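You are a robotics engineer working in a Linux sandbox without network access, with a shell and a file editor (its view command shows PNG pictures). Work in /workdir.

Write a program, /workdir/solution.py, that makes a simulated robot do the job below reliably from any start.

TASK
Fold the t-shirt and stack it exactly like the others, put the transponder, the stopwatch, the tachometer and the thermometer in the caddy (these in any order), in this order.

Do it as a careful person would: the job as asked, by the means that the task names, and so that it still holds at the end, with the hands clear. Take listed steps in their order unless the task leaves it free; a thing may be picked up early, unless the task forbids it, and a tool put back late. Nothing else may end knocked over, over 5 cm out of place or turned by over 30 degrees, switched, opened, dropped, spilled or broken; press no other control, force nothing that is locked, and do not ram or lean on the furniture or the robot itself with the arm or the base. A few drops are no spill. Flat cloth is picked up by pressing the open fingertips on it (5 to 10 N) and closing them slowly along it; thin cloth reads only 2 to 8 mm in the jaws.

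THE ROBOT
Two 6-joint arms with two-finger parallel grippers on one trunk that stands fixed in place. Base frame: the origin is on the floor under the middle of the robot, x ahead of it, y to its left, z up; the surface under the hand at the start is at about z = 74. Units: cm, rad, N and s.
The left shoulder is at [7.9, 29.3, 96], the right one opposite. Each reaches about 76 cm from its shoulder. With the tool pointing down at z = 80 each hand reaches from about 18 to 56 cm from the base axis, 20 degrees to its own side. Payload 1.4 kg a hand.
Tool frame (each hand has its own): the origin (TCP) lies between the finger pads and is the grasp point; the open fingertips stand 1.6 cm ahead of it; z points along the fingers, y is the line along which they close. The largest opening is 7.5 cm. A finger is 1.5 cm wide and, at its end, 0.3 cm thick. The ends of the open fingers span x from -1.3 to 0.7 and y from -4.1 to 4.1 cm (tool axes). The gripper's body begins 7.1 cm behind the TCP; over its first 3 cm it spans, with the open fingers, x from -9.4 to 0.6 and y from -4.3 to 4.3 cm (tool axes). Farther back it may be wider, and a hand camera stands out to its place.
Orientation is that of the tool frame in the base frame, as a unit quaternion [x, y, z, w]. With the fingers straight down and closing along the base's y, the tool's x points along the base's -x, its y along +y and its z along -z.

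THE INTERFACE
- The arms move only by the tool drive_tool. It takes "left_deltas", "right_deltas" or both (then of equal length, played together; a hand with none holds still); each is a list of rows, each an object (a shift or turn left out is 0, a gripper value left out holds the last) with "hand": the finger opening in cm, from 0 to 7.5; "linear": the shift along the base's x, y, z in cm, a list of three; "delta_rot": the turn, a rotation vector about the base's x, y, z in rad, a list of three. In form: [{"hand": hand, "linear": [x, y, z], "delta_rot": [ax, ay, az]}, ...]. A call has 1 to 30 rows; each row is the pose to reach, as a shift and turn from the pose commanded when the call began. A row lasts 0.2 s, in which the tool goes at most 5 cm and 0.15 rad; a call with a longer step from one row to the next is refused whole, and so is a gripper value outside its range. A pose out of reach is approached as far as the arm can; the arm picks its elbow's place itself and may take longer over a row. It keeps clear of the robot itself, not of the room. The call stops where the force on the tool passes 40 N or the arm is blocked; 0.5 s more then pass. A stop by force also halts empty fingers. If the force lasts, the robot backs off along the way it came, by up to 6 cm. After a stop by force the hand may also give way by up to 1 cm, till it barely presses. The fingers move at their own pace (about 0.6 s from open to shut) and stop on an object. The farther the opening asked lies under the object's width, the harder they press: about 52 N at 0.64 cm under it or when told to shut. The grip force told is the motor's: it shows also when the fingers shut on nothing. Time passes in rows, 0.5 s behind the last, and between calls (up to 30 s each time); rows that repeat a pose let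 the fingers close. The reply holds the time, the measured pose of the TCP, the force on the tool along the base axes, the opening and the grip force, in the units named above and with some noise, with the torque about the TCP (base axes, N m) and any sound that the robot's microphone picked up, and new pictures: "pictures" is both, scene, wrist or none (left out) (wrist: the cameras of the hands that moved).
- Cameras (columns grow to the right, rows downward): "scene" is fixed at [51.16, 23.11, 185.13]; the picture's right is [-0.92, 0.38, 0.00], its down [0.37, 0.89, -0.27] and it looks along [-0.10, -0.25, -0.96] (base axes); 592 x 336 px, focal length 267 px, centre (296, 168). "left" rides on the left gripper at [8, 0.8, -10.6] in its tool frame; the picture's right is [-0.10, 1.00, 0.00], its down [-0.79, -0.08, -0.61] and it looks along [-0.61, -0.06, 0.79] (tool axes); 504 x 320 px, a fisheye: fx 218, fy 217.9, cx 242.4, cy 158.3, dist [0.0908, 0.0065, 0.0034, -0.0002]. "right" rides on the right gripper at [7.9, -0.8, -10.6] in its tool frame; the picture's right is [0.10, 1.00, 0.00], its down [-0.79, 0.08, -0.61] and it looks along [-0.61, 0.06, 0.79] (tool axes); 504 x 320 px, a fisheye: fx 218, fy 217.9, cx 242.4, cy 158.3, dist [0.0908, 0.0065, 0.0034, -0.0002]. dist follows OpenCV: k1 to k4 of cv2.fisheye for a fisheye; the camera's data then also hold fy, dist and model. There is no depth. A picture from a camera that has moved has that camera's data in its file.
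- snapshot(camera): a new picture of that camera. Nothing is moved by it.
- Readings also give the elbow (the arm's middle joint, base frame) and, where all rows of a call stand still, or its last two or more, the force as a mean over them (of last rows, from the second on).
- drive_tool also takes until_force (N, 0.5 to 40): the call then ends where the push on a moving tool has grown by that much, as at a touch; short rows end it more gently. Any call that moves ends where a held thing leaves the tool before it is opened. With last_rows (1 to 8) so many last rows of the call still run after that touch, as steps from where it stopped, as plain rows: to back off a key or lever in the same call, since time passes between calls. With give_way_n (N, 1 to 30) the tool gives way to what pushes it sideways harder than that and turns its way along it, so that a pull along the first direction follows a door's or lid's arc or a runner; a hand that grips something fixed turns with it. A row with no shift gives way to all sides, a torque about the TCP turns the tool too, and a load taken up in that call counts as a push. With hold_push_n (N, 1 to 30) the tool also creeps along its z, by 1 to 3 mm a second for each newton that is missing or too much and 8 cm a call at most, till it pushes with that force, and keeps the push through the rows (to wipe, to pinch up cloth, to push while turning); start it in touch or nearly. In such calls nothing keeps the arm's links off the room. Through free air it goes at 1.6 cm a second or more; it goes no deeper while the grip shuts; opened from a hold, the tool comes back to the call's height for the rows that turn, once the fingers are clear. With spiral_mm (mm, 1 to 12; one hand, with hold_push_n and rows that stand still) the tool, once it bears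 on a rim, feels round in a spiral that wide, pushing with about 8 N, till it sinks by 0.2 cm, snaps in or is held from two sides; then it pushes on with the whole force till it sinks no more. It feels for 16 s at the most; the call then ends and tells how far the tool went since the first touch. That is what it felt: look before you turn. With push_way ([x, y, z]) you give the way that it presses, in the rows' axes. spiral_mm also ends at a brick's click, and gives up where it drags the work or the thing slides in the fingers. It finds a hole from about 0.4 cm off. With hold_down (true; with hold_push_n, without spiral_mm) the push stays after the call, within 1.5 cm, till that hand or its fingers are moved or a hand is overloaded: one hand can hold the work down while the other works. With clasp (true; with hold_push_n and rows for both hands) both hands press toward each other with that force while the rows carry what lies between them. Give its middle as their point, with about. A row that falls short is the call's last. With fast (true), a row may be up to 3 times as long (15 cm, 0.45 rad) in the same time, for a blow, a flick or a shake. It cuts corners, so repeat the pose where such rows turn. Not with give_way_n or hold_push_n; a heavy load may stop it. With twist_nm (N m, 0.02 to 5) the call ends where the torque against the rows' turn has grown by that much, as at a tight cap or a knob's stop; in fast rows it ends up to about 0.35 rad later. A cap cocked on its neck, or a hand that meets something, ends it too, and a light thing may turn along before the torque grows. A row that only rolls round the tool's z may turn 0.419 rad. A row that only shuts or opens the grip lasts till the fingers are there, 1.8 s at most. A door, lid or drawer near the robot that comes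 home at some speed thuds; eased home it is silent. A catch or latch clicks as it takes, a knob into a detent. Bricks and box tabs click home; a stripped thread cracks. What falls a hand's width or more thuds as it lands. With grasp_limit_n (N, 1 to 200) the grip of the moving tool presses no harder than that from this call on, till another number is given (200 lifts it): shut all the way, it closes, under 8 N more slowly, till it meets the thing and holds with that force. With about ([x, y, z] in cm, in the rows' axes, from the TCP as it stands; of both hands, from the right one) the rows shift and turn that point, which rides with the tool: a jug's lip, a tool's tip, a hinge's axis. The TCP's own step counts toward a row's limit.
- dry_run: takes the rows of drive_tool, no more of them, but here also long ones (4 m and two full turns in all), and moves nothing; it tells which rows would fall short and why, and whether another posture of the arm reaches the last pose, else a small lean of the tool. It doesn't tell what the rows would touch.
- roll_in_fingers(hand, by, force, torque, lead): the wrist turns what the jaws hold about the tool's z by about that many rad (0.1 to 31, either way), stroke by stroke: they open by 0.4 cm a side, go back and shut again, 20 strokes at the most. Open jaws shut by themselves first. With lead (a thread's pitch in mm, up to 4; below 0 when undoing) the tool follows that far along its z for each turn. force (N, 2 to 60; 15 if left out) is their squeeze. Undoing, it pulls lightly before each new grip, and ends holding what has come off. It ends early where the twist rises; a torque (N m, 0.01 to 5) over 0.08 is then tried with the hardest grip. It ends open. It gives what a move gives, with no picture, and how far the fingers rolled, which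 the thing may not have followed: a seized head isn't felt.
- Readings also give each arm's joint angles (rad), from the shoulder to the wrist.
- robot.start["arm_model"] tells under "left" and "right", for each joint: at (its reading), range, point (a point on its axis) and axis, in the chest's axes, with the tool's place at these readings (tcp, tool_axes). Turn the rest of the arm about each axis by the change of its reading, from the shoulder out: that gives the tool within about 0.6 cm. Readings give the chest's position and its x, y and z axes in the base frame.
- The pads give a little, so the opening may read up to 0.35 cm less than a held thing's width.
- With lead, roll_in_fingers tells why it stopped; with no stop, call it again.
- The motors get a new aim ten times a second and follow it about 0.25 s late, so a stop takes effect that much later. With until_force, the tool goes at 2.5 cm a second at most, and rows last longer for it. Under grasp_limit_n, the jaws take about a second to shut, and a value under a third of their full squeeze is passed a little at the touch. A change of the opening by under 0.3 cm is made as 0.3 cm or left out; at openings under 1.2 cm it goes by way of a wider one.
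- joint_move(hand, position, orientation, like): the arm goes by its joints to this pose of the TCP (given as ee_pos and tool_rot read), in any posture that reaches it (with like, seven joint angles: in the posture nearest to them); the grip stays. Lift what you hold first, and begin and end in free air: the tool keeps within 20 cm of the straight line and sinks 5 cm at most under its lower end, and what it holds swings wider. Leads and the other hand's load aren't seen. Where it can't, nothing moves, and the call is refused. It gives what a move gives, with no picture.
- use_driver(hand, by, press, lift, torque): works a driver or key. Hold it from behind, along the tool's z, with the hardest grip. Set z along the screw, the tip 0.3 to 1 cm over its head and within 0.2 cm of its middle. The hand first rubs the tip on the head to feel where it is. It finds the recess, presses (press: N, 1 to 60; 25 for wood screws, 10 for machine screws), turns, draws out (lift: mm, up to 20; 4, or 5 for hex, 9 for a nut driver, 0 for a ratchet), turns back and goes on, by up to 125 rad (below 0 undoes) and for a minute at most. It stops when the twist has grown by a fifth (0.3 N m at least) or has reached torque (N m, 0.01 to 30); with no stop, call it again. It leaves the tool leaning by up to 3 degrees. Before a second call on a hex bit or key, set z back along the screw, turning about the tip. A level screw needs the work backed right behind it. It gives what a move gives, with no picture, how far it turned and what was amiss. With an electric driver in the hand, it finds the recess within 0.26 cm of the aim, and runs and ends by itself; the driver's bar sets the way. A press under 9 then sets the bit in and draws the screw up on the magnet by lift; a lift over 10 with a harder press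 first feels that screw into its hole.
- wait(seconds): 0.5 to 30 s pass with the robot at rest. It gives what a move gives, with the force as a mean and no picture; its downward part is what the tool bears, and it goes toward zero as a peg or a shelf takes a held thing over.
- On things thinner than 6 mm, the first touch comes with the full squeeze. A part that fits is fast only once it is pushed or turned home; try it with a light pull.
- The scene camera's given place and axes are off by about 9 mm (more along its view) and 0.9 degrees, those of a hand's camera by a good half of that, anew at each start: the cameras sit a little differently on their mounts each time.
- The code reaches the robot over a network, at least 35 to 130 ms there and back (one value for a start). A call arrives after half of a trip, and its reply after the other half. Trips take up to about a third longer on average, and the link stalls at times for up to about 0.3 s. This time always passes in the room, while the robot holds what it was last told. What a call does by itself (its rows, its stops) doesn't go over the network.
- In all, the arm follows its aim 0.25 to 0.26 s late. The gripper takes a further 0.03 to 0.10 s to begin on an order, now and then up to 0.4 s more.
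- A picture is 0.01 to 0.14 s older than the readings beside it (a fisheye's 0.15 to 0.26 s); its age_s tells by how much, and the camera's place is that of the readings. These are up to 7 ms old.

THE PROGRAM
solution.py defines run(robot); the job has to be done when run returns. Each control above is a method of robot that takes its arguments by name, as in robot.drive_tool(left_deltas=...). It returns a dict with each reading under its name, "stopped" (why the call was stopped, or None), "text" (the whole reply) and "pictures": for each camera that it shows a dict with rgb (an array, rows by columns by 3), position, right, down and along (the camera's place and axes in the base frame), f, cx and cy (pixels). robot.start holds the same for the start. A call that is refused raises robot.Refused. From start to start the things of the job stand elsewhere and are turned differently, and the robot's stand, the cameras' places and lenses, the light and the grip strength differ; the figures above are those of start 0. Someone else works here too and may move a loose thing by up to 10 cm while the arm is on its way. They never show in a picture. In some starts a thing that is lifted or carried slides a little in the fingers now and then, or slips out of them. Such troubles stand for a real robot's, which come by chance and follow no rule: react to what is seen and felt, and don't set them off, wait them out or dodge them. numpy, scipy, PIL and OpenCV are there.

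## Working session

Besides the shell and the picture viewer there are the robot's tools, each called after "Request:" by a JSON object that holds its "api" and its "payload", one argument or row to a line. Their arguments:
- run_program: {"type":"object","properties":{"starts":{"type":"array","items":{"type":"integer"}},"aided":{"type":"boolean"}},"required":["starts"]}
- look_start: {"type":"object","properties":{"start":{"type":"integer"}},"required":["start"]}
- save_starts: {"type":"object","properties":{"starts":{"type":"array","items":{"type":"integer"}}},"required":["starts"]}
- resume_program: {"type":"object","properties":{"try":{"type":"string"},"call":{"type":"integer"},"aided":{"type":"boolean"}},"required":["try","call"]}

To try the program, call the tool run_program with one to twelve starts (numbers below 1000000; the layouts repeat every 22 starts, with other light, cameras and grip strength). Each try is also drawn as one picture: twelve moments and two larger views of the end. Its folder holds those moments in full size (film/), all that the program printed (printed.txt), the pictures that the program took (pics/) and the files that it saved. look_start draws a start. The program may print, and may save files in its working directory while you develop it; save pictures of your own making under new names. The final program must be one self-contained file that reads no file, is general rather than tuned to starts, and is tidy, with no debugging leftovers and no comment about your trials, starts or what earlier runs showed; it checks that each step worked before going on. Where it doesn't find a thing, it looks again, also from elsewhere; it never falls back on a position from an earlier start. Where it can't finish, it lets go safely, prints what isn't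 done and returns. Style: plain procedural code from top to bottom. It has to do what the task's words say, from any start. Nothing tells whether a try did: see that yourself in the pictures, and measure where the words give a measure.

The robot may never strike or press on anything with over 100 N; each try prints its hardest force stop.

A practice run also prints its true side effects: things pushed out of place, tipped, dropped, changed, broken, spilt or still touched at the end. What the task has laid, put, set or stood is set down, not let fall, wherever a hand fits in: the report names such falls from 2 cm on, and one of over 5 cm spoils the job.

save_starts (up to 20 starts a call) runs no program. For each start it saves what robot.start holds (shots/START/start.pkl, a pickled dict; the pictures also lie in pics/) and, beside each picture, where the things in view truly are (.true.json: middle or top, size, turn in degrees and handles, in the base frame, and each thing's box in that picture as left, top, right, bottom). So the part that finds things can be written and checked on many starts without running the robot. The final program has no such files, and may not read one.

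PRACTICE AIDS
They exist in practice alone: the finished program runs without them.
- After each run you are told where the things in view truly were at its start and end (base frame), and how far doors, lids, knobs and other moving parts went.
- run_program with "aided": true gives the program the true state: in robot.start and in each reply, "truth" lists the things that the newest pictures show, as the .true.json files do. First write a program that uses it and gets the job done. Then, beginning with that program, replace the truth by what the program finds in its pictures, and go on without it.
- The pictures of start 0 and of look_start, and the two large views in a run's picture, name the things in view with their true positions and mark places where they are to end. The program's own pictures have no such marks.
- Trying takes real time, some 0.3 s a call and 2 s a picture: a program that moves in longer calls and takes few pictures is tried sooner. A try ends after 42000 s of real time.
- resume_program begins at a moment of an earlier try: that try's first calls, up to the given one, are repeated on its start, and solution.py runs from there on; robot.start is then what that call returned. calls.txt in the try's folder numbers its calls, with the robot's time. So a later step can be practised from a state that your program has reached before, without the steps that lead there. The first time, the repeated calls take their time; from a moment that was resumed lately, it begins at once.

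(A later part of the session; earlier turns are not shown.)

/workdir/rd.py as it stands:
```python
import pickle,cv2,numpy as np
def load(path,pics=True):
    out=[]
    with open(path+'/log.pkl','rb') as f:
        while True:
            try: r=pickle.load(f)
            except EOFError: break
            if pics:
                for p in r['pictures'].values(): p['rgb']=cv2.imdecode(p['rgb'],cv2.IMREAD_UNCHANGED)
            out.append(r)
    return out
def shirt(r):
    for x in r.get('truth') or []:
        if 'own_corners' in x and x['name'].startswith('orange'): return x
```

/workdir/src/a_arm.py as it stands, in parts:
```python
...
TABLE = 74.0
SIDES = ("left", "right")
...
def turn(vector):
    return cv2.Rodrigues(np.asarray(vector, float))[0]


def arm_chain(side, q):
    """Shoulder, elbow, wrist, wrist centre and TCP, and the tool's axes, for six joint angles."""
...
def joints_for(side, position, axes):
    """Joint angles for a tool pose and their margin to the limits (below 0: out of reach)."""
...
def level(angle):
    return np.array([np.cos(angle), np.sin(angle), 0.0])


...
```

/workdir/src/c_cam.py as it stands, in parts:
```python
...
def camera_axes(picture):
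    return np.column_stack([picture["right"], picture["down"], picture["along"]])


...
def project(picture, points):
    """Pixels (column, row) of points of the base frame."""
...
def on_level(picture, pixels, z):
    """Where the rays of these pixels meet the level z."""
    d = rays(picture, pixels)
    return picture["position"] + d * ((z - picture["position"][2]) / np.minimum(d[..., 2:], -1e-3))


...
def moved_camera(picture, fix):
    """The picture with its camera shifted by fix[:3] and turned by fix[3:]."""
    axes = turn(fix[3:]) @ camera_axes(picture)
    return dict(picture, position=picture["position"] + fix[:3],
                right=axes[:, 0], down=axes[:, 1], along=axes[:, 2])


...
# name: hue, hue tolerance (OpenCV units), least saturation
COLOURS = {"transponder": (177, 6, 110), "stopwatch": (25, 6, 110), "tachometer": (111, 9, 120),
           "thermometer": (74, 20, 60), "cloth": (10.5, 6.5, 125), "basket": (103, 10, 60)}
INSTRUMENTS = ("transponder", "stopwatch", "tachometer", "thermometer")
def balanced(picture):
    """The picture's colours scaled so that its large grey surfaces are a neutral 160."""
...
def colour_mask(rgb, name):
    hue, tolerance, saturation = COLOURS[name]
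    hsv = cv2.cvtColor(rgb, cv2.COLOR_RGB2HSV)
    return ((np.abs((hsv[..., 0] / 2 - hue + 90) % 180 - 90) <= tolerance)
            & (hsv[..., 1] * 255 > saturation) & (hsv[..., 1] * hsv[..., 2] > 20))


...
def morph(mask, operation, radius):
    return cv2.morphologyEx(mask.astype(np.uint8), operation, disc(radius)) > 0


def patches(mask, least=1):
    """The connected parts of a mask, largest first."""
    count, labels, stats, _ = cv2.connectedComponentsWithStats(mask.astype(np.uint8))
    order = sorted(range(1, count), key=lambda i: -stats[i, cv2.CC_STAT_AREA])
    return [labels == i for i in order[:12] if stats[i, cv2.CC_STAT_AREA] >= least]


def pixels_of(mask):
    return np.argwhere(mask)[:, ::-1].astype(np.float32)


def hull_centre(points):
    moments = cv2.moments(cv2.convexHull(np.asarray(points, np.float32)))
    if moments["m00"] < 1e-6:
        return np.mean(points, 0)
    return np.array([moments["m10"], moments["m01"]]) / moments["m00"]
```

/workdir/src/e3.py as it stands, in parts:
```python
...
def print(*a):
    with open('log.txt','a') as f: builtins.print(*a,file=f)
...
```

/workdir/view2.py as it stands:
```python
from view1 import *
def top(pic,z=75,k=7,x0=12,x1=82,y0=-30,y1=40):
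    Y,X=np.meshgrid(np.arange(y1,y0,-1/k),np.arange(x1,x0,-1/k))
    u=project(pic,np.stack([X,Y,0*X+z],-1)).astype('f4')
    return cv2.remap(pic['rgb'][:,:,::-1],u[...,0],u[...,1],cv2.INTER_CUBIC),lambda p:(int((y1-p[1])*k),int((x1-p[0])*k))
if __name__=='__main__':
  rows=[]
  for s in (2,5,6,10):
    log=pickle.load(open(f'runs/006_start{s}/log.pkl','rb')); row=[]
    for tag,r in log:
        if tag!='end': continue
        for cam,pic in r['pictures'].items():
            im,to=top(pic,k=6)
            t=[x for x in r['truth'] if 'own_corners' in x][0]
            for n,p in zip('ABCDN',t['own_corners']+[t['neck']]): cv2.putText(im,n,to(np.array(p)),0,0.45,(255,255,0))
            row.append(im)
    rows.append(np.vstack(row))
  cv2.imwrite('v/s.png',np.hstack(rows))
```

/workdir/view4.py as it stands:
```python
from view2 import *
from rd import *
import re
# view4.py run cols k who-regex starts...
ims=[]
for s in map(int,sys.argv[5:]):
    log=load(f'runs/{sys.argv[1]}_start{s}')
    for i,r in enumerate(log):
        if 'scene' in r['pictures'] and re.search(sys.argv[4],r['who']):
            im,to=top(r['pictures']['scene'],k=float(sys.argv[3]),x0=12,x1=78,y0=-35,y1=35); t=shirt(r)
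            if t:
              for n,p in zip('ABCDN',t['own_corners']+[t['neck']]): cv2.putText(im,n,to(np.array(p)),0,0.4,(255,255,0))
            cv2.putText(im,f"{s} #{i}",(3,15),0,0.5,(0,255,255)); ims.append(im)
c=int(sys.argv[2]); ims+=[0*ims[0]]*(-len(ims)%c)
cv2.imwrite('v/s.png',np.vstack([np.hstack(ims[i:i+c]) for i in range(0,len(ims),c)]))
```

View /workdir/v/s.png

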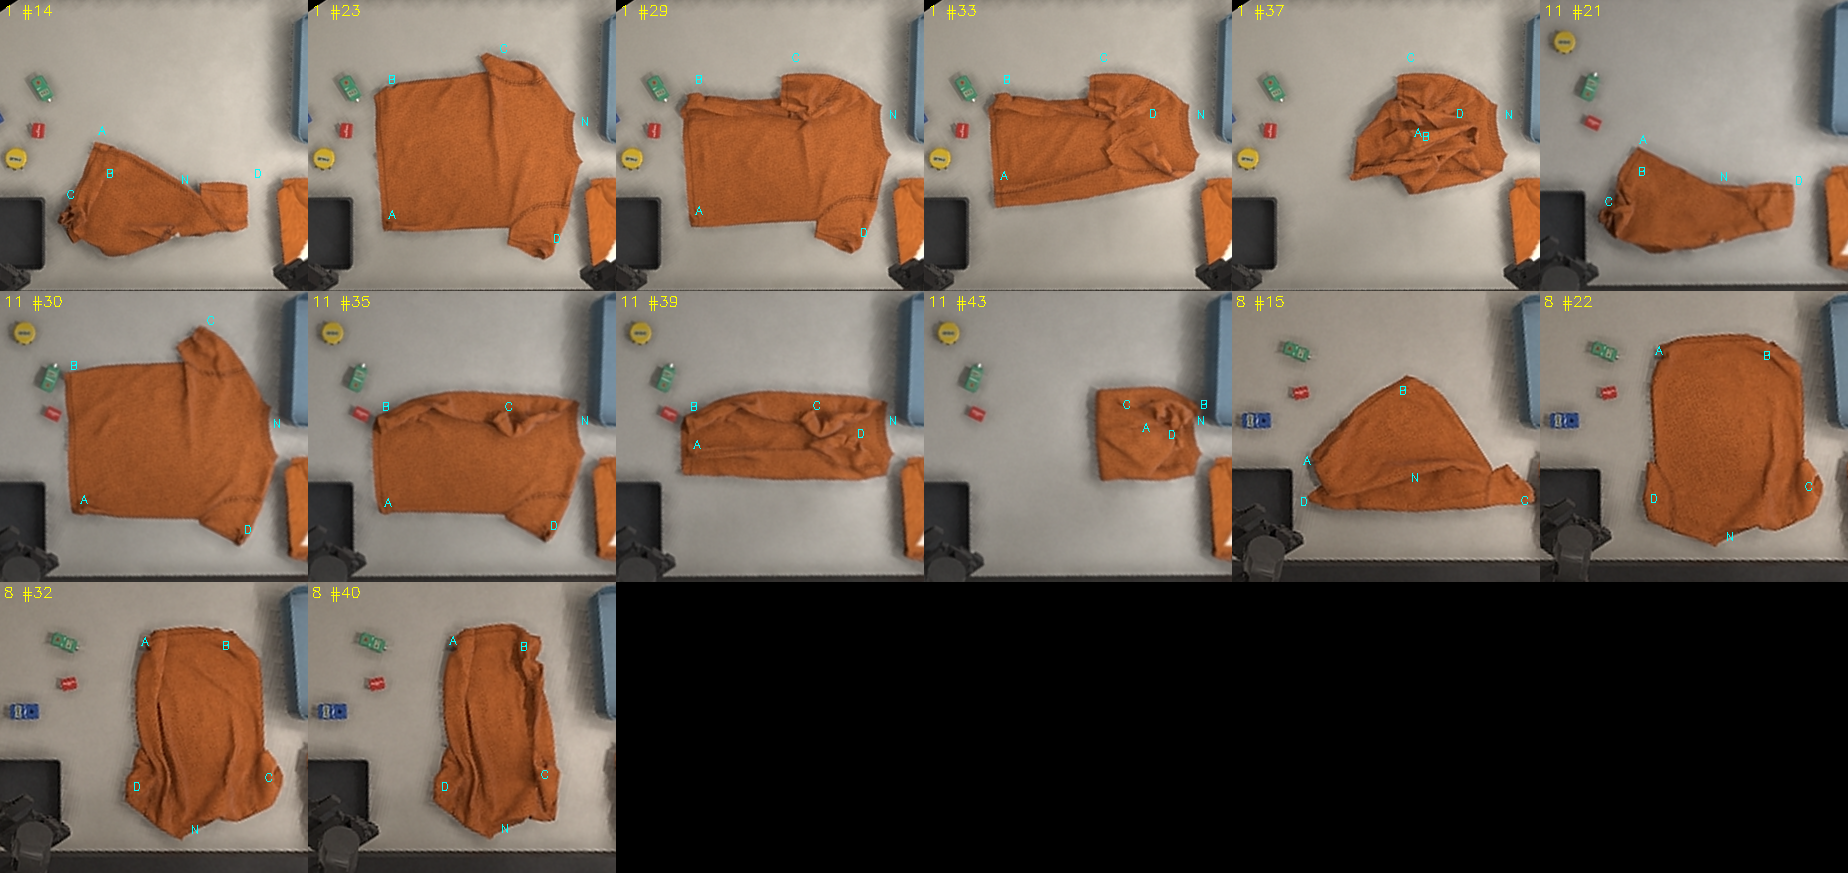

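```bash
cd /workdir; python3 - <<'E'
from rd import *
for s in (1,3,7,8,9):
    for r in load(f'runs/008_start{s}',False):
        if r.get('stopped'):
            print(s,r['n'],r['stopped'][:150], r['left_ee_pos'],r['right_ee_pos'],[round(x['linear'][2],1) for x in r['args']['right_deltas']][-13:-4])
log=load('runs/008_start11'); ims=[]
for r in log[43:]:
    for c,p in r['pictures'].items():
        if (r['n'],c) in ((45,'left'),(46,'left'),(49,'right'),(49,'left'),(45,'scene'),(46,'scene')):
            im=cv2.resize(p['rgb'][:,:,::-1],(630,400)); cv2.putText(im,f"{r['n']} {c}",(3,15),0,0.5,(0,255,255)); ims.append(im)
cv2.imwrite('v/s.png',np.vstack([np.hstack(ims[:3]),np.hstack(ims[3:])]))
E
grep -e LOOK -e plan -e ^tip -e LENGTH runs/008_start11/log.txt | cut -c1-190
```

```text
1 25 stopped in row 11 (right hand): the force on the tool passed its limit at 54 N (the readings are from after the stop); the commanded pose is now the m [58.39, 14.34, 77.83] [63.79, -7.79, 78.66] [-14.7, -17.7, -20.6, -24.1, -27.6, -28.9, -30.1, -30.1, -30.1]
3 17 stopped in row 15 (left hand): the force on the tool passed its limit at 73 N (the readings are from after the stop); the commanded pose is now the me [29.68, 31.74, 79.02] [42.83, 1.95, 77.97] [-15.1, -16.7, -18.4, -21.9, -25.4, -26.7, -27.9, -27.9, -27.9]
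3 18 stopped in row 11 (left hand): the force on the tool passed its limit at 52 N (the readings are from after the stop); the commanded pose is now the me [30.46, 28.79, 75.62] [42.55, 3.35, 76.8] [2.8, 5.6, 2.1, -1.4, -2.5, -3.7, -4.9, -4.9, -4.9]
7 24 stopped in row 21 (left hand): the force on the tool passed its limit at 83 N (the readings are from after the stop); the commanded pose is now the me [23.54, 22.01, 78.98] [35.42, -7.7, 77.46] [-16.2, -17.3, -18.4, -21.9, -25.4, -26.7, -27.9, -27.9, -27.9]
7 25 stopped in row 6 (left hand): the force on the tool passed its limit at 85 N (the readings are from after the stop); the commanded pose is now the mea [25.85, 21.65, 79.2] [36.15, -7.38, 78.06] [3.1, 6.1, 2.6, -0.9, -2.0, -3.2, -4.4, -4.4, -4.4]
8 16 stopped in row 13 (right hand): the force on the tool passed its limit at 82 N (the readings are from after the stop); the commanded pose is now the m [38.71, 18.29, 77.6] [52.56, -3.18, 77.12] [-14.3, -16.3, -18.4, -21.9, -25.4, -26.6, -27.9, -27.9, -27.9]
9 18 stopped in row 22 (left hand): the force on the tool passed its limit at 40 N (the readings are from after the stop); the commanded pose is now the me [23.19, 29.51, 76.08] [56.34, 16.35, 76.57] [-15.9, -17.3, -18.7, -22.2, -25.7, -27.0, -28.2, -28.2, -28.2]
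9 19 stopped in row 11 (left hand): the force on the tool passed its limit at 40 N (the readings are from after the stop); the commanded pose is now the me [23.56, 29.11, 76.04] [55.78, 15.91, 76.31] [3.3, 6.7, 3.2, -0.3, -1.5, -2.6, -3.8, -3.8, -3.8]
plan {'left': (array([41. ,  1.9, 74. ]), -1.4)} {'left': [0.17, 0.0]}
tip [ 50.7 -10.1  92.1] target [50.9 -9.9 93.8] misfit 0.12 A[ 63.3  -7.4 121.6] B[ 59.2  -0.5 123.6] C[ 52.3  -1.6 132.1] D[ 54.7 -13.9  92.1] N[ 59.8  -1.8 105.2] top 135.8 open 0.1
tip [51.  -6.9 91.4] target [51.2 -6.7 93.8] misfit 0.34 A[ 62.5  -8.5 121.4] B[ 59.3  -0.6 123.5] C[ 52.3  -1.6 132.1] D[ 55.2 -13.9  92. ] N[ 59.9  -2.2 105.2] top 135.7 open 0.1
LENGTH 40.5
LOOK diagonal A[45.4 12.3 75.1] B[38.1 12.8 74.1] C[31.2 20.4 74.5] D[ 36.1 -22.9  74.9] N[37.  -5.9 74.2] top 79.0 open 0.35
plan {'left': (array([41.2,  9.3, 74. ]), -2.52), 'right': (array([ 35.3, -18.8,  74. ]), 1.77)} {'left': [-0.95, 0.0], 'right': [0.2, 0.0]}
LOOK sideways A[29.8 16.7 76.3] B[60.1 19.3 74.2] C[ 70.3 -12.   74.2] D[ 22.9 -20.3  75.9] N[ 46.9 -26.9  74.2] top 77.2 open 0.91
plan {'left': (array([56. , 16.6, 74. ]), -3.1), 'right': (array([65.3, -9.7, 74. ]), -3.1)} {'left': [-1.53, 0.15], 'right': [0.81, 0.7]}
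LOOK side fold A[29.  17.6 75. ] B[50.8 18.3 76.8] C[50.8 -9.7 75.6] D[ 23.7 -19.9  75.8] N[ 47.7 -26.9  74.2] top 78.9 open 0.68
plan {'left': (array([34.1, 14.4, 74. ]), 0.04), 'right': (array([ 27.7, -17.6,  74. ]), 0.04)} {'left': [-1.53, 0.0], 'right': [1.61, 0.0]}
LOOK side fold A[42.2 17.5 75.5] B[50.9 18.3 76.8] C[51.  -9.6 75.5] D[ 44.8 -19.7  76.8] N[ 47.6 -27.   74.2] top 78.5 open 0.47
plan {'left': (array([45.1, 14. , 74. ]), -1.53)} {'left': [0.04, 0.0]}
LOOK cross fold A[ 46.1 -14.7  76.2] B[ 51.4 -27.7  76.4] C[ 51.3 -10.2  75.5] D[ 44.5 -20.4  75.2] N[ 47.6 -27.   74.2] top 79.7 open 0.26
plan {'right': (array([ 47.3, -21. ,  74. ]), 1.61)} {'right': [0.04, 0.8]}Traceback (most recent call last):
  File "<stdin>", line 11, in <module>
    return _nx.concatenate(arrs, 0, dtype=dtype, casting=casting)
           ~~~~~~~~~~~~~~~^^^^^^^^^^^^^^^^^^^^^^^^^^^^^^^^^^^^^^^
ValueError: all the input array dimensions except for the concatenation axis must match exactly, but along dimension 1, the array at index 0 has size 1890 and the array at index 1 has size 630
```

View /workdir/v/s.png

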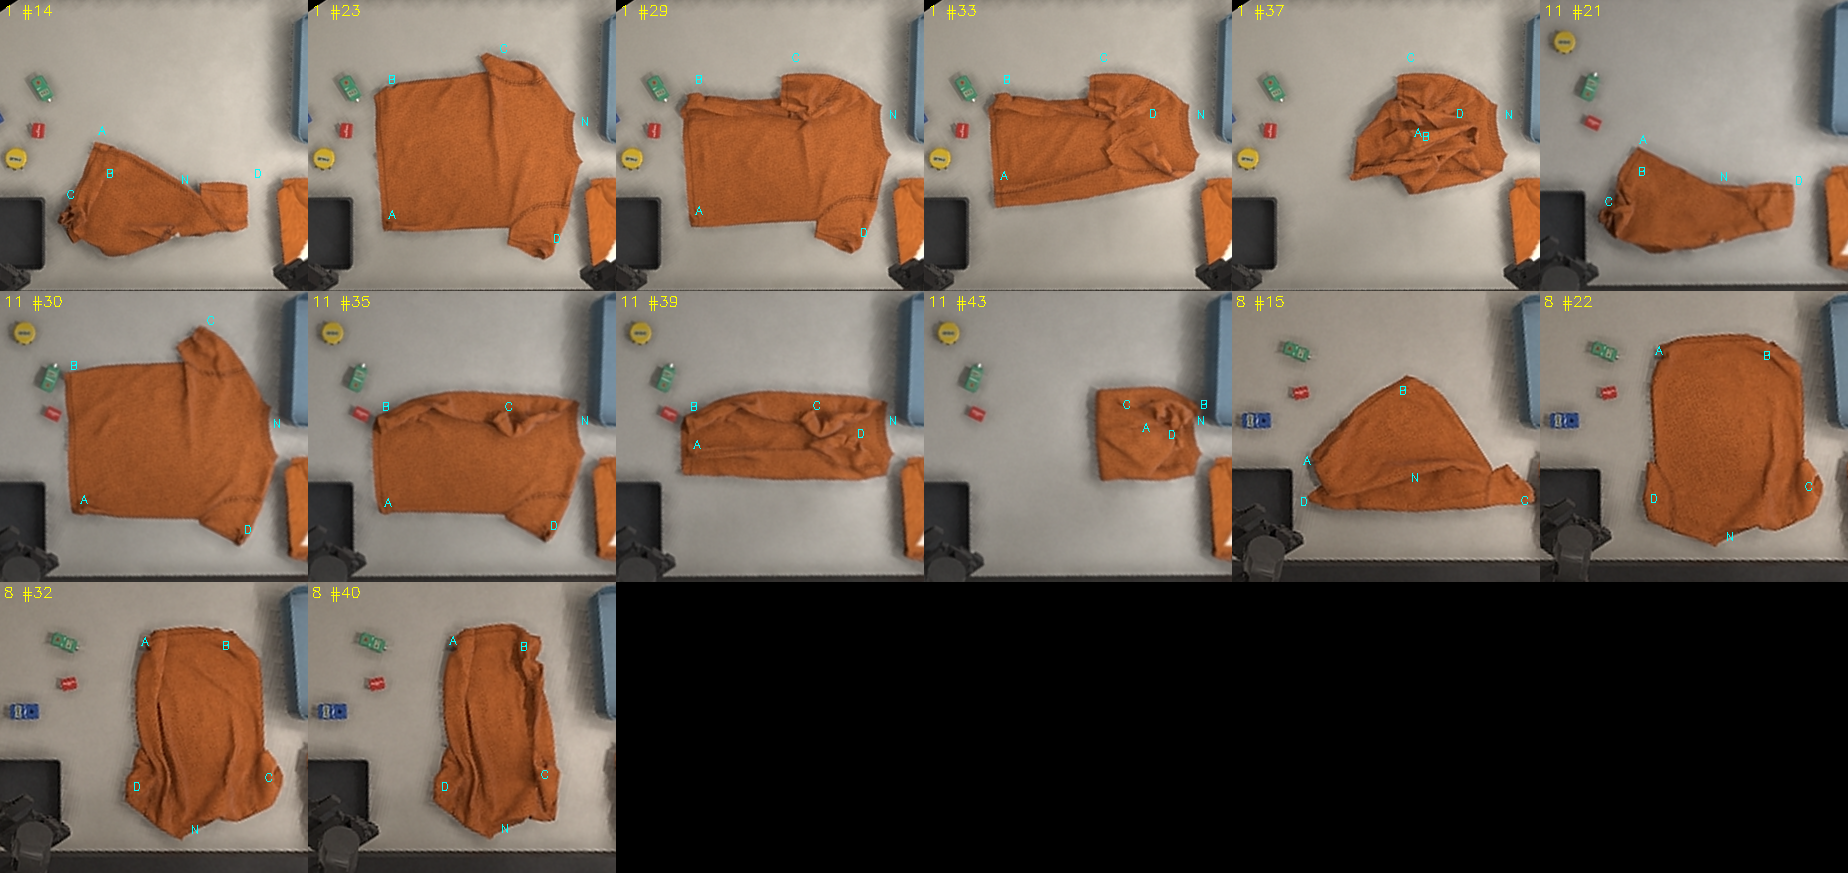

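```bash
cd /workdir; cat > view5.py <<'E'
from rd import *
import sys
# view5.py run cols width start:n+cam ...   (cam l r s)
ims=[];L={};W=int(sys.argv[3])
for a in sys.argv[4:]:
    s,b=a.split(':'); log=L.get(s) or L.setdefault(s,load(f'runs/{sys.argv[1]}_start{s}'))
    for x in b.split(','):
        p=log[int(x[:-1])]['pictures'].get(dict(l='left',r='right',s='scene')[x[-1]])
        if p is None: print('none',s,x); continue
        im=cv2.resize(p['rgb'][:,:,::-1],(W,int(W*.635))); cv2.putText(im,f"{s}:{x}",(3,15),0,0.5,(0,255,255)); ims.append(im)
c=int(sys.argv[2]); ims+=[0*ims[0]]*(-len(ims)%c)
cv2.imwrite('v/s.png',np.vstack([np.hstack(ims[i:i+c]) for i in range(0,len(ims),c)]))
E
python3 view5.py 008 3 560 11:45l,46l,49r 1:39l,40l,43r; cp v/s.png v/s2.png; python3 view4.py 008 6 4 look 0 3 4 5 6 7 9 10
```

```text
none 11 46l
none 1 40l
```

View /workdir/v/s2.png

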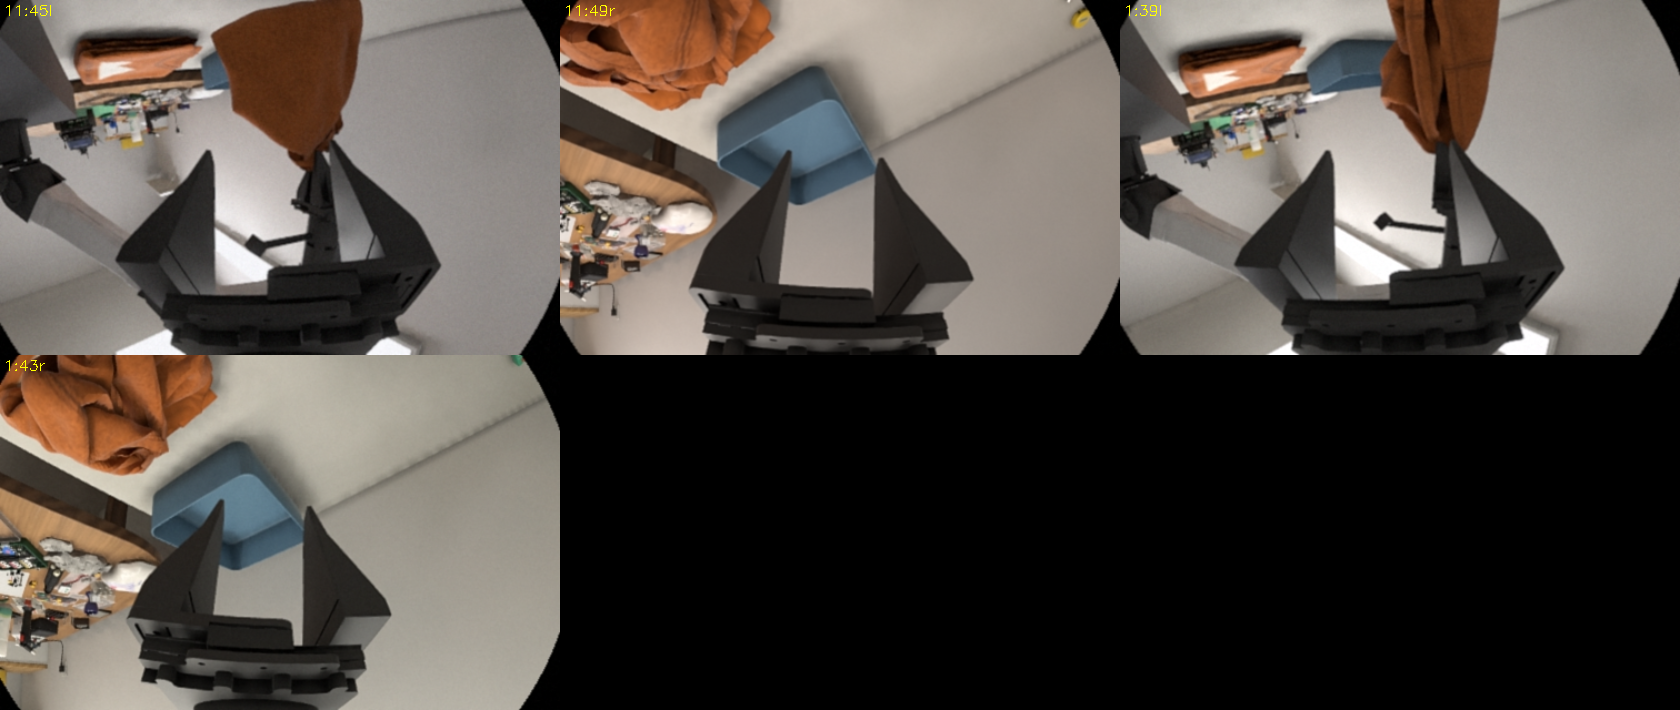

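View /workdir/v/s.png

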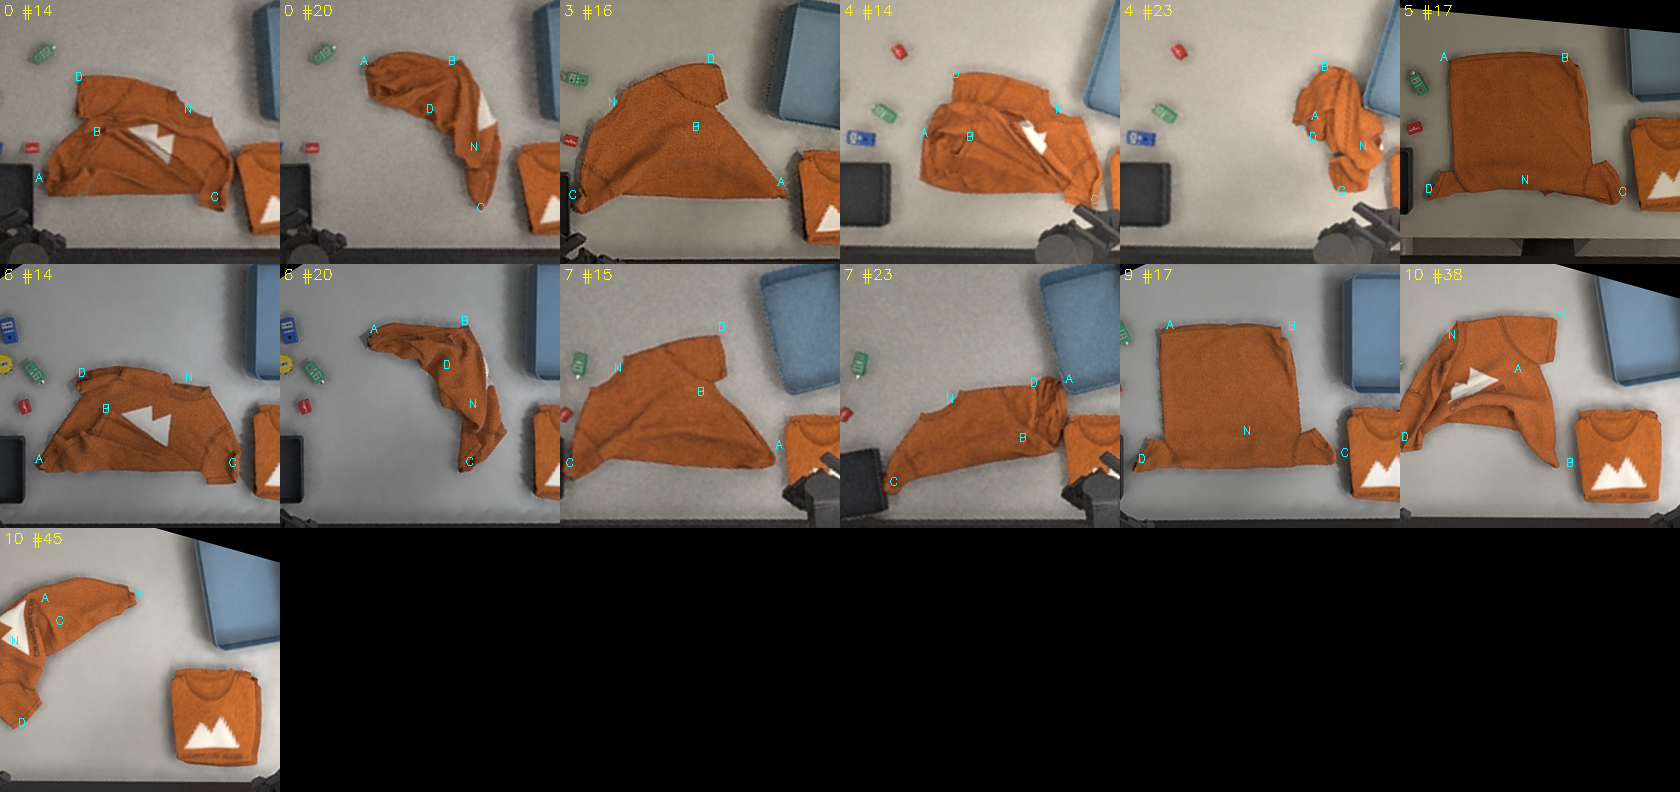

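```bash
cd /workdir; cat cal5.py; python3 view5.py 007 4 420 7:1l,2l,3l,4l,1r,2r,3r,4r
```

```text
exec(open('src/a_arm.py').read()+open('src/c_cam.py').read())
import pickle,json
np.set_printoptions(suppress=True,precision=2,linewidth=170)
def mark(pic,name,p):
    rgb=balanced(pic); g=project(pic,p)
    if name=='print':
        o=colour_mask(rgb,'cloth'); m=ndimage.binary_fill_holes(o)&~o
    else: m=morph(colour_mask(rgb,name),cv2.MORPH_CLOSE,1)
    dark=morph(morph(cv2.blur(rgb,(3,3)).max(2)<62,cv2.MORPH_OPEN,2),cv2.MORPH_DILATE,6) if 'dist' in pic else np.zeros(m.shape,bool)
    dark[:2]=dark[-2:]=dark[:,:2]=dark[:,-2:]=True
    for q in patches(m,15):
        c=pixels_of(q).mean(0) if name=='print' else hull_centre(pixels_of(q))
        if np.linalg.norm(c-g)<35:
            if (q&dark).any(): return None
            c=project(pic,[*hull_centre(on_level(pic,pixels_of(q),p[2])[:,:2]),p[2]])
            return c
def tip(pic):
    v=cv2.GaussianBlur(balanced(pic).max(2),(0,0),1)[105:185,200:285]
    m=patches(v<np.median(v[-8:,30:55])*0.5+0.5*110)[0]; u=pixels_of(m); return u[u[:,1]<u[:,1].min()+2].mean(0)+[200,105]
for s in range(1,7):
    log=pickle.load(open(f'runs/005_start{s}/log.pkl','rb'))
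    T={x['name']:x for x in json.load(open(f'shots/{s}/pics/000_scene.true.json'))['things'][::-1]}
    L={n:np.array(T[n]['centre']) for n in INSTRUMENTS}; L['print']=np.array(T['folded club t-shirt']['centre'])+[-6,0,1]
    names=list(L); L0=np.array([L[n] for n in names]); obs=[]
    for i,(tag,r) in enumerate(log):
        for cam,pic in r['pictures'].items():
            if cam=='scene' and i!=7: continue
            o=[(k,mark(pic,n,L[n])) for k,n in enumerate(names)]; o=[(k,u) for k,u in o if u is not None]
            if not o: continue
            q=None
            if cam!='scene':
                p=np.array(r[cam+'_ee_pos']); R=Rotation.from_quat(r[cam+'_tool_rot']).as_matrix(); q=(p,R,joints_for(cam,p,R)[0])
            obs.append((cam,pic,q,[k for k,u in o],np.array([u for k,u in o])))
    tips={c:tip(log[1][1]['pictures'][c]) for c in SIDES}
    for model in ('tool','joint'):
        def true_pose(cam,q,x):
            if model=='joint':
                c,R=arm_chain(cam,q[2]+x[:6]); return c[-1],R
            return q[0]+x[:3]*10,q[1]@turn(x[3:6])
        def wrist(cam,pic,q,x):
            p,R=true_pose(cam,q,x); A=R@turn(x[9:12])@q[1].T@camera_axes(pic)
            return dict(pic,position=p+R@((pic['position']-q[0])@q[1]+x[6:9]),right=A[:,0],down=A[:,1],along=A[:,2]),p,R
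        def f(x):
            Lx=L0+np.c_[x[30:40].reshape(5,2),np.zeros(5)]; out=[]; done=set(); pri=[]
            for cam,pic,q,k,u in obs:
                if cam=='scene': out.append((project(moved_camera(pic,x[:6]),Lx[k])-u).ravel()/0.5); continue
                xa=x[6:18] if cam=='left' else x[18:30]; c,p,R=wrist(cam,pic,q,xa)
                out.append((project(c,Lx[k])-u).ravel()/1.5)
                if cam not in done:
                    done.add(cam); pri+=[(project(c,p+R@[0.6,0,1.6])-tips[cam])/1.5,xa[:6]/0.04,xa[6:9]/0.35,xa[9:]/0.006]
            f.n=sum(len(o) for o in out)
            return np.concatenate(out+pri+[x[:3]/0.8,x[3:6]/0.012])
        o=optimize.least_squares(f,np.zeros(40),loss='soft_l1'); x=o.x
        print(s,model,'n',f.n,'cost',round(o.cost,1),'landmark err',x[30:34],'print',x[38:40],'L',np.degrees(x[6:12]).round(1),'R',np.degrees(x[18:24]).round(1))
        if model=='joint':
            for cam,xa in (('left',x[6:18]),('right',x[18:30])):
                print('      ',cam,[(true_pose(cam,(0,0,joints_for(cam,p,R)[0]),xa)[0]-p).round(1).tolist() for p,R in ((np.array([30,SIGN[cam]*20,76.]),tool_axes()),(np.array([45,SIGN[cam]*10,76.]),tool_axes()),(np.array([65,SIGN[cam]*14,88.]),tool_axes(-SIGN[cam]*0.26,1.13)))])
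```

View /workdir/v/s.png

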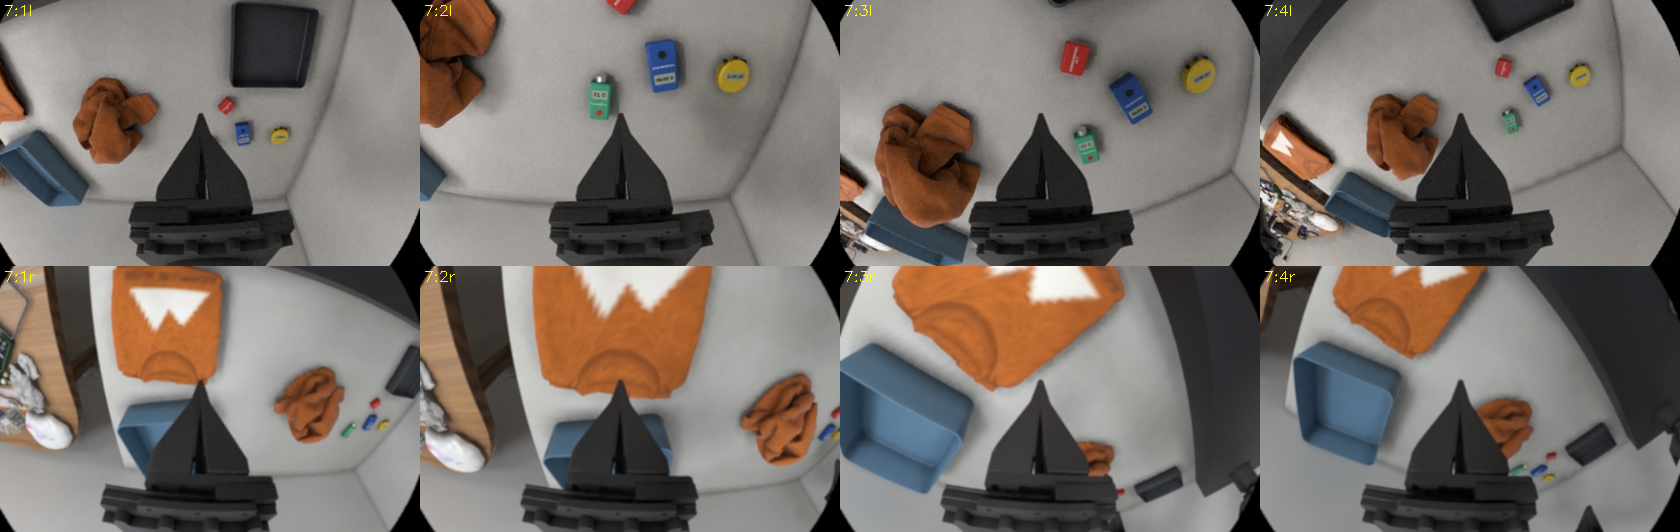

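```bash
cd /workdir; cat > src/d_cal.py <<'E'
# ---------------------------------------------------------------- finding things and calibrating the cameras

MARK_HEIGHT = {"transponder": 0.9, "stopwatch": 0.9, "tachometer": 1.0, "thermometer": 0.9, "print": 4.0}
MARK_AREA = {"transponder": (5, 30), "stopwatch": (9, 45), "tachometer": (9, 50), "thermometer": (7, 45),
             "print": (35, 110)}
SHUT_TIP = np.array([0.6, 0.0, 1.6])


def on_table(point):
    return 14 < point[0] < 86 and -58 < point[1] < 70


def find_mark(picture, name, near=None, reach=14.0):
    """The outline, in the base frame, of an instrument or of the pile's print if it shows whole, else None."""
    rgb = balanced(picture)
    if name == "print":
        cloth = colour_mask(rgb, "cloth")
        mask = ndimage.binary_fill_holes(cloth) & ~cloth & (rgb.min(2) > 70)
    else:
        mask = morph(colour_mask(rgb, name), cv2.MORPH_CLOSE, 2)
    hidden = np.zeros(mask.shape, bool)
    if "dist" in picture:
        dark = patches(morph(cv2.blur(rgb, (3, 3)).max(2) < 62, cv2.MORPH_OPEN, 2), 500)
        hidden = morph(sum((patch for patch in dark if patch[-40:].any()), hidden), cv2.MORPH_DILATE, 4)
    hidden[:2] = hidden[-2:] = hidden[:, :2] = hidden[:, -2:] = True
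    for patch in patches(mask, 15):
        outline = on_level(picture, pixels_of(patch), TABLE + MARK_HEIGHT[name])[:, :2].astype(np.float32)
        centre, area = hull_centre(outline), cv2.contourArea(cv2.convexHull(outline))
        if (MARK_AREA[name][0] < area < MARK_AREA[name][1] and on_table(centre) and not (patch & hidden).any()
                and (near is None or np.linalg.norm(centre - near[:2]) < reach)):
            return cv2.convexHull(outline)[:, 0]
    return None


def mark_place(name, outline):
    return np.append(hull_centre(outline), TABLE + MARK_HEIGHT[name])


def shut_tip_pixel(picture):
    """Where the shut fingers end in their own camera's picture."""
    window = cv2.GaussianBlur(balanced(picture).max(2), (0, 0), 1)[105:185, 215:270]
    fingers = patches(window < 0.5 * np.median(window[-8:, 15:40]) + 55)
    pixels = pixels_of(fingers[0]) if fingers else np.array([[27.0, 27.0]])
    return pixels[pixels[:, 1] < pixels[:, 1].min() + 2].mean(0) + [215, 105]


def true_tool(picture, fix):
    chain, axes = arm_chain(picture["side"], picture["joints"] + fix[:6])
    return chain[-1], axes


def corrected(picture, fix):
    """The picture with its camera where the calibration puts it."""
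    if "side" not in picture:
        return moved_camera(picture, fix)
    (read, read_axes), (position, axes) = picture["tool"], true_tool(picture, fix)
    camera = axes @ turn(fix[9:12]) @ read_axes.T @ camera_axes(picture)
    return dict(picture, position=position + axes @ ((picture["position"] - read) @ read_axes + fix[6:9]),
                right=camera[:, 0], down=camera[:, 1], along=camera[:, 2])


def calibrate(pictures, marks):
    """Errors of the scene camera's place and of each arm's joints and camera that make all pictures agree."""
    names, sightings = list(marks), []
    for picture in pictures:
        seen = {name: find_mark(picture, name, marks[name]) for name in names}
        seen = {names.index(name): mark_place(name, outline) for name, outline in seen.items() if outline is not None}
        if seen:
            sightings.append((picture, list(seen), project(picture, list(seen.values()))))
    own = {s: [picture for picture in pictures if picture.get("side") == s] for s in SIDES}
    tips = {s: np.median([shut_tip_pixel(picture) for picture in own[s]], 0) for s in SIDES}
    places = np.array([marks[name] for name in names])

    def split(x):
        return {"scene": x[:6], "left": x[6:18], "right": x[18:30]}

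    def misfit(x):
        fixes, points = split(x), places + np.pad(x[30:].reshape(-1, 2), ((0, 0), (0, 1)))
        parts = [x[:3] / 0.7, x[3:6] / 0.01]
        for picture, which, pixels in sightings:
            error = project(corrected(picture, fixes[picture.get("side", "scene")]), points[which]) - pixels
            parts.append(error.ravel() / (1.5 if "side" in picture else 0.5))
        for s in SIDES:
            position, axes = true_tool(own[s][0], fixes[s])
            parts += [(project(corrected(own[s][0], fixes[s]), position + axes @ SHUT_TIP) - tips[s]) / 1.5,
                      fixes[s] / np.repeat([0.02, 0.05, 0.3, 0.006], 3)]
            parts += [(true_tool(picture, fixes[s])[0] - picture["tool"][0]) / TCP_PRIOR for picture in own[s]]
        return np.concatenate(parts)

    return split(optimize.least_squares(misfit, np.zeros(30 + 2 * len(names)), loss="soft_l1", x_scale="jac",
                                        max_nfev=25).x)


E
cat > cal6.py <<'E'
exec(open('src/a_arm.py').read()+open('src/c_cam.py').read()+open('src/d_cal.py').read())
from rd import *
import sys,time
np.set_printoptions(suppress=True,precision=1,linewidth=190)
def tagged(r,cam):
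    p=r['pictures'][cam]
    if cam=='scene': return p
    t=(np.array(r[cam+'_ee_pos']),Rotation.from_quat(r[cam+'_tool_rot']).as_matrix())
    return dict(p,side=cam,tool=t,joints=joints_for(cam,*t)[0])
if __name__=='__main__':
 for s in (7,8,9,11,12,14,15,16,17,18,19,20):
    log=load(f'runs/007_start{s}'); T={x['name']:x for x in log[0]['truth'][::-1]}
    pics=[tagged(r,c) for r in log[1:5] for c in r['pictures']]
    sc=[log[0]['pictures']['scene'],log[1]['pictures']['scene']]; pics.append(sc[0])
    marks={}
    for p in sc:
        for n in MARK_HEIGHT:
            o=find_mark(p,n)
            if o is not None: marks[n]=(mark_place(n,o),p)
    out=f"{s} {len(marks)}"
    for TCP_PRIOR in (None,0.6,2.0):
        t=time.time(); fx=calibrate(pics,{n:m[0] for n,m in marks.items()}) if TCP_PRIOR else dict(scene=np.zeros(6))
        out+=' |'
        for n in ('transponder','stopwatch','print'):
            if n not in marks: continue
            P=T['folded club t-shirt']; a=np.radians(P['turn']+90 if 'turn' in P else [v for k,v in P.items() if 'deg' in k or 'yaw' in k][0]+90)
            tr=np.array(T[n]['centre']) if n!='print' else np.array(P['centre'])-5.3*level(a)
            out+=f" {(mark_place(n,find_mark(corrected(marks[n][1],fx['scene']),n))-tr)[:2]}"
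    print(out,round(time.time()-t,1))
E
python3 cal6.py
```

```text
7 5 | [-1.1  0.7] [-1.   0.4] [-0.5  0.9] | [-0.3  0. ] [-0.2 -0.2] [0.3 0.3] | [-0.5 -0.1] [-0.4 -0.5] [-0.1  0.3] 3.3
8 5 | [ 1.6 -2.5] [ 1.6 -2.6] [ 2.2 -2.4] | [-2.   0.4] [-2.4 -0.2] [0.6 1.2] | [-2.8 -0.6] [-3.  -1.4] [0.1 1.3] 5.4
9 5 | [-0.9  0.6] [-1.   0.6] [0.5 2. ] | [-0.1 -0.6] [-0.1 -0.5] [-0.2  0.4] | [-0.1 -0.8] [ 0.1 -0.8] [-0.4  0.6] 4.2
11 5 | [-1.2  1.1] [-0.8  1.3] [-0.5  0.3] | [-0.1  0.2] [0.3 0.3] [ 0.2 -0.5] | [-0.1  0.3] [0.3 0.5] [ 0.5 -0.5] 2.6
12 4 | [ 1.2 -0.6] [ 1.3 -0.7] | [0.1 0.1] [0.1 0. ] | [ 0.1 -0.6] [ 0.2 -0.6] 3.4
14 4 | [-2.5 -0.7] [-2.2 -0.7] | [-0.2 -0.1] [-0.1  0. ] | [-0.2 -0.3] [-0.1 -0.1] 2.7
15 3 | [-0.8 -1.2] | [0.4 0.1] | [ 0.9 -0. ] 2.3
16 5 | [0.  1.6] [-0.2  1.4] [0.8 2.8] | [ 0.2 -0.3] [ 0.  -0.5] [0.3 0.3] | [ 0.3 -0.4] [ 0.1 -0.7] [0.2 0.5] 3.4
17 5 | [-0.5  0.1] [-0.6  0.4] [-0.3 -0.7] | [0.2 0.6] [0.3 0.9] [-0.1 -0.1] | [-0.   1.1] [0.  1.5] [0.1 0.3] 4.0
18 5 | [ 0.3 -0.3] [ 0.5 -0.5] [0.1 0.6] | [ 0.1 -0.3] [ 0.2 -0.5] [0.1 0.4] | [ 0.3 -0.6] [ 0.4 -0.9] [0.3 0.1] 4.3
19 4 | [-0.3  3.3] [-0.4  3.4] | [0.4 0.6] [0.3 0.7] | [0.6 0.9] [0.5 1. ] 3.0
20 5 | [-1.7 -1.2] [-1.9 -1.2] [-0.5 -1.4] | [0.8 0.1] [ 1.  -0.2] [0.9 0.6] | [ 1.8 -0.3] [ 2.1 -0.9] [1.4 0.4] 3.9
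```

```bash
cd /workdir; python3 - <<'E'
import cal6
from cal6 import *
src=open('src/d_cal.py').read().replace("    return split(optimize.least_squares(","    x=(optimize.least_squares(")+"    print(misfit(x)[6:6+2*sum(len(w) for _,w,_ in sightings)],[(p.get('side'),w) for p,w,_ in sightings],tips); return split(x)\n"
exec(src,cal6.__dict__); cal6.TCP_PRIOR=0.4
for s in (8,):
    log=load(f'runs/007_start{s}'); T={x['name']:x for x in log[0]['truth'][::-1]}
    pics=[tagged(r,c) for r in log[1:5] for c in r['pictures']]
    sc=[log[0]['pictures']['scene'],log[1]['pictures']['scene']]; pics.append(sc[0])
    marks={n:mark_place(n,o) for p in sc for n in MARK_HEIGHT for o in [find_mark(p,n)] if o is not None}
    print(marks); fx=cal6.calibrate(pics,marks); print({k:(v*57).round(1) for k,v in fx.items()})
E
python3 view5.py 007 4 420 8:1l,2l,3l,4l,1r,2r,3r,4r
```

```text
{'transponder': array([54.9, 19.4, 74.9]), 'stopwatch': array([48.9, 38.4, 74.9]), 'tachometer': array([ 73.6, -51.6,  75. ]), 'thermometer': array([64.4, 20.5, 74.9]), 'print': array([ 25.9, -44.8,  78. ])}
[  0.1   0.5   0.1  -0.2  -4.    1.7   0.1  -1.2   0.8   0.1  -0.1  -0.5   0.5   0.2   0.    1.6   1.9   1.2   1.2  -0.3   0.1  18.1   1.2  24.4  -0.4   0.1   0.1  -2.1  -3.4 -12.6  -2.
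  -6.2  -0.   -6.4  -0.4   0.   -1.   -1.4  -0.6   1.3  -1.   -3.3   0.4   2.9   0.1   0.5  -0.6  -0.1   0.2   0.4   0.2  -1.2   1.3  -0.2] [(None, [0, 1, 2, 3]), ('right', [0, 1, 3, 4]), ('left', [1]), ('right', [3]), ('left', [0, 3]), ('right', [1, 2]), ('left', [0, 2, 3]), ('right', [1, 2]), ('left', [0, 1, 3]), (None, [0, 1, 2, 3, 4])] {'left': array([241. , 138.6]), 'right': array([244.7, 139.6])}
{'scene': array([  -9.7,    9.1, -155.1,    1. ,    1.4,    1.6]), 'left': array([ -0.5,  -1. ,   1.7,  -1.9,   0.6,   2. , -15.8,  -0.7,  58.1,   0. ,  -0.2,   0.1]), 'right': array([ -0.6,   2.4,  -1.8,   2.4,   0.9,  -1.3,  16.8, -12.4,   6.8,  -0.4,   0.3,   0. ])}
```

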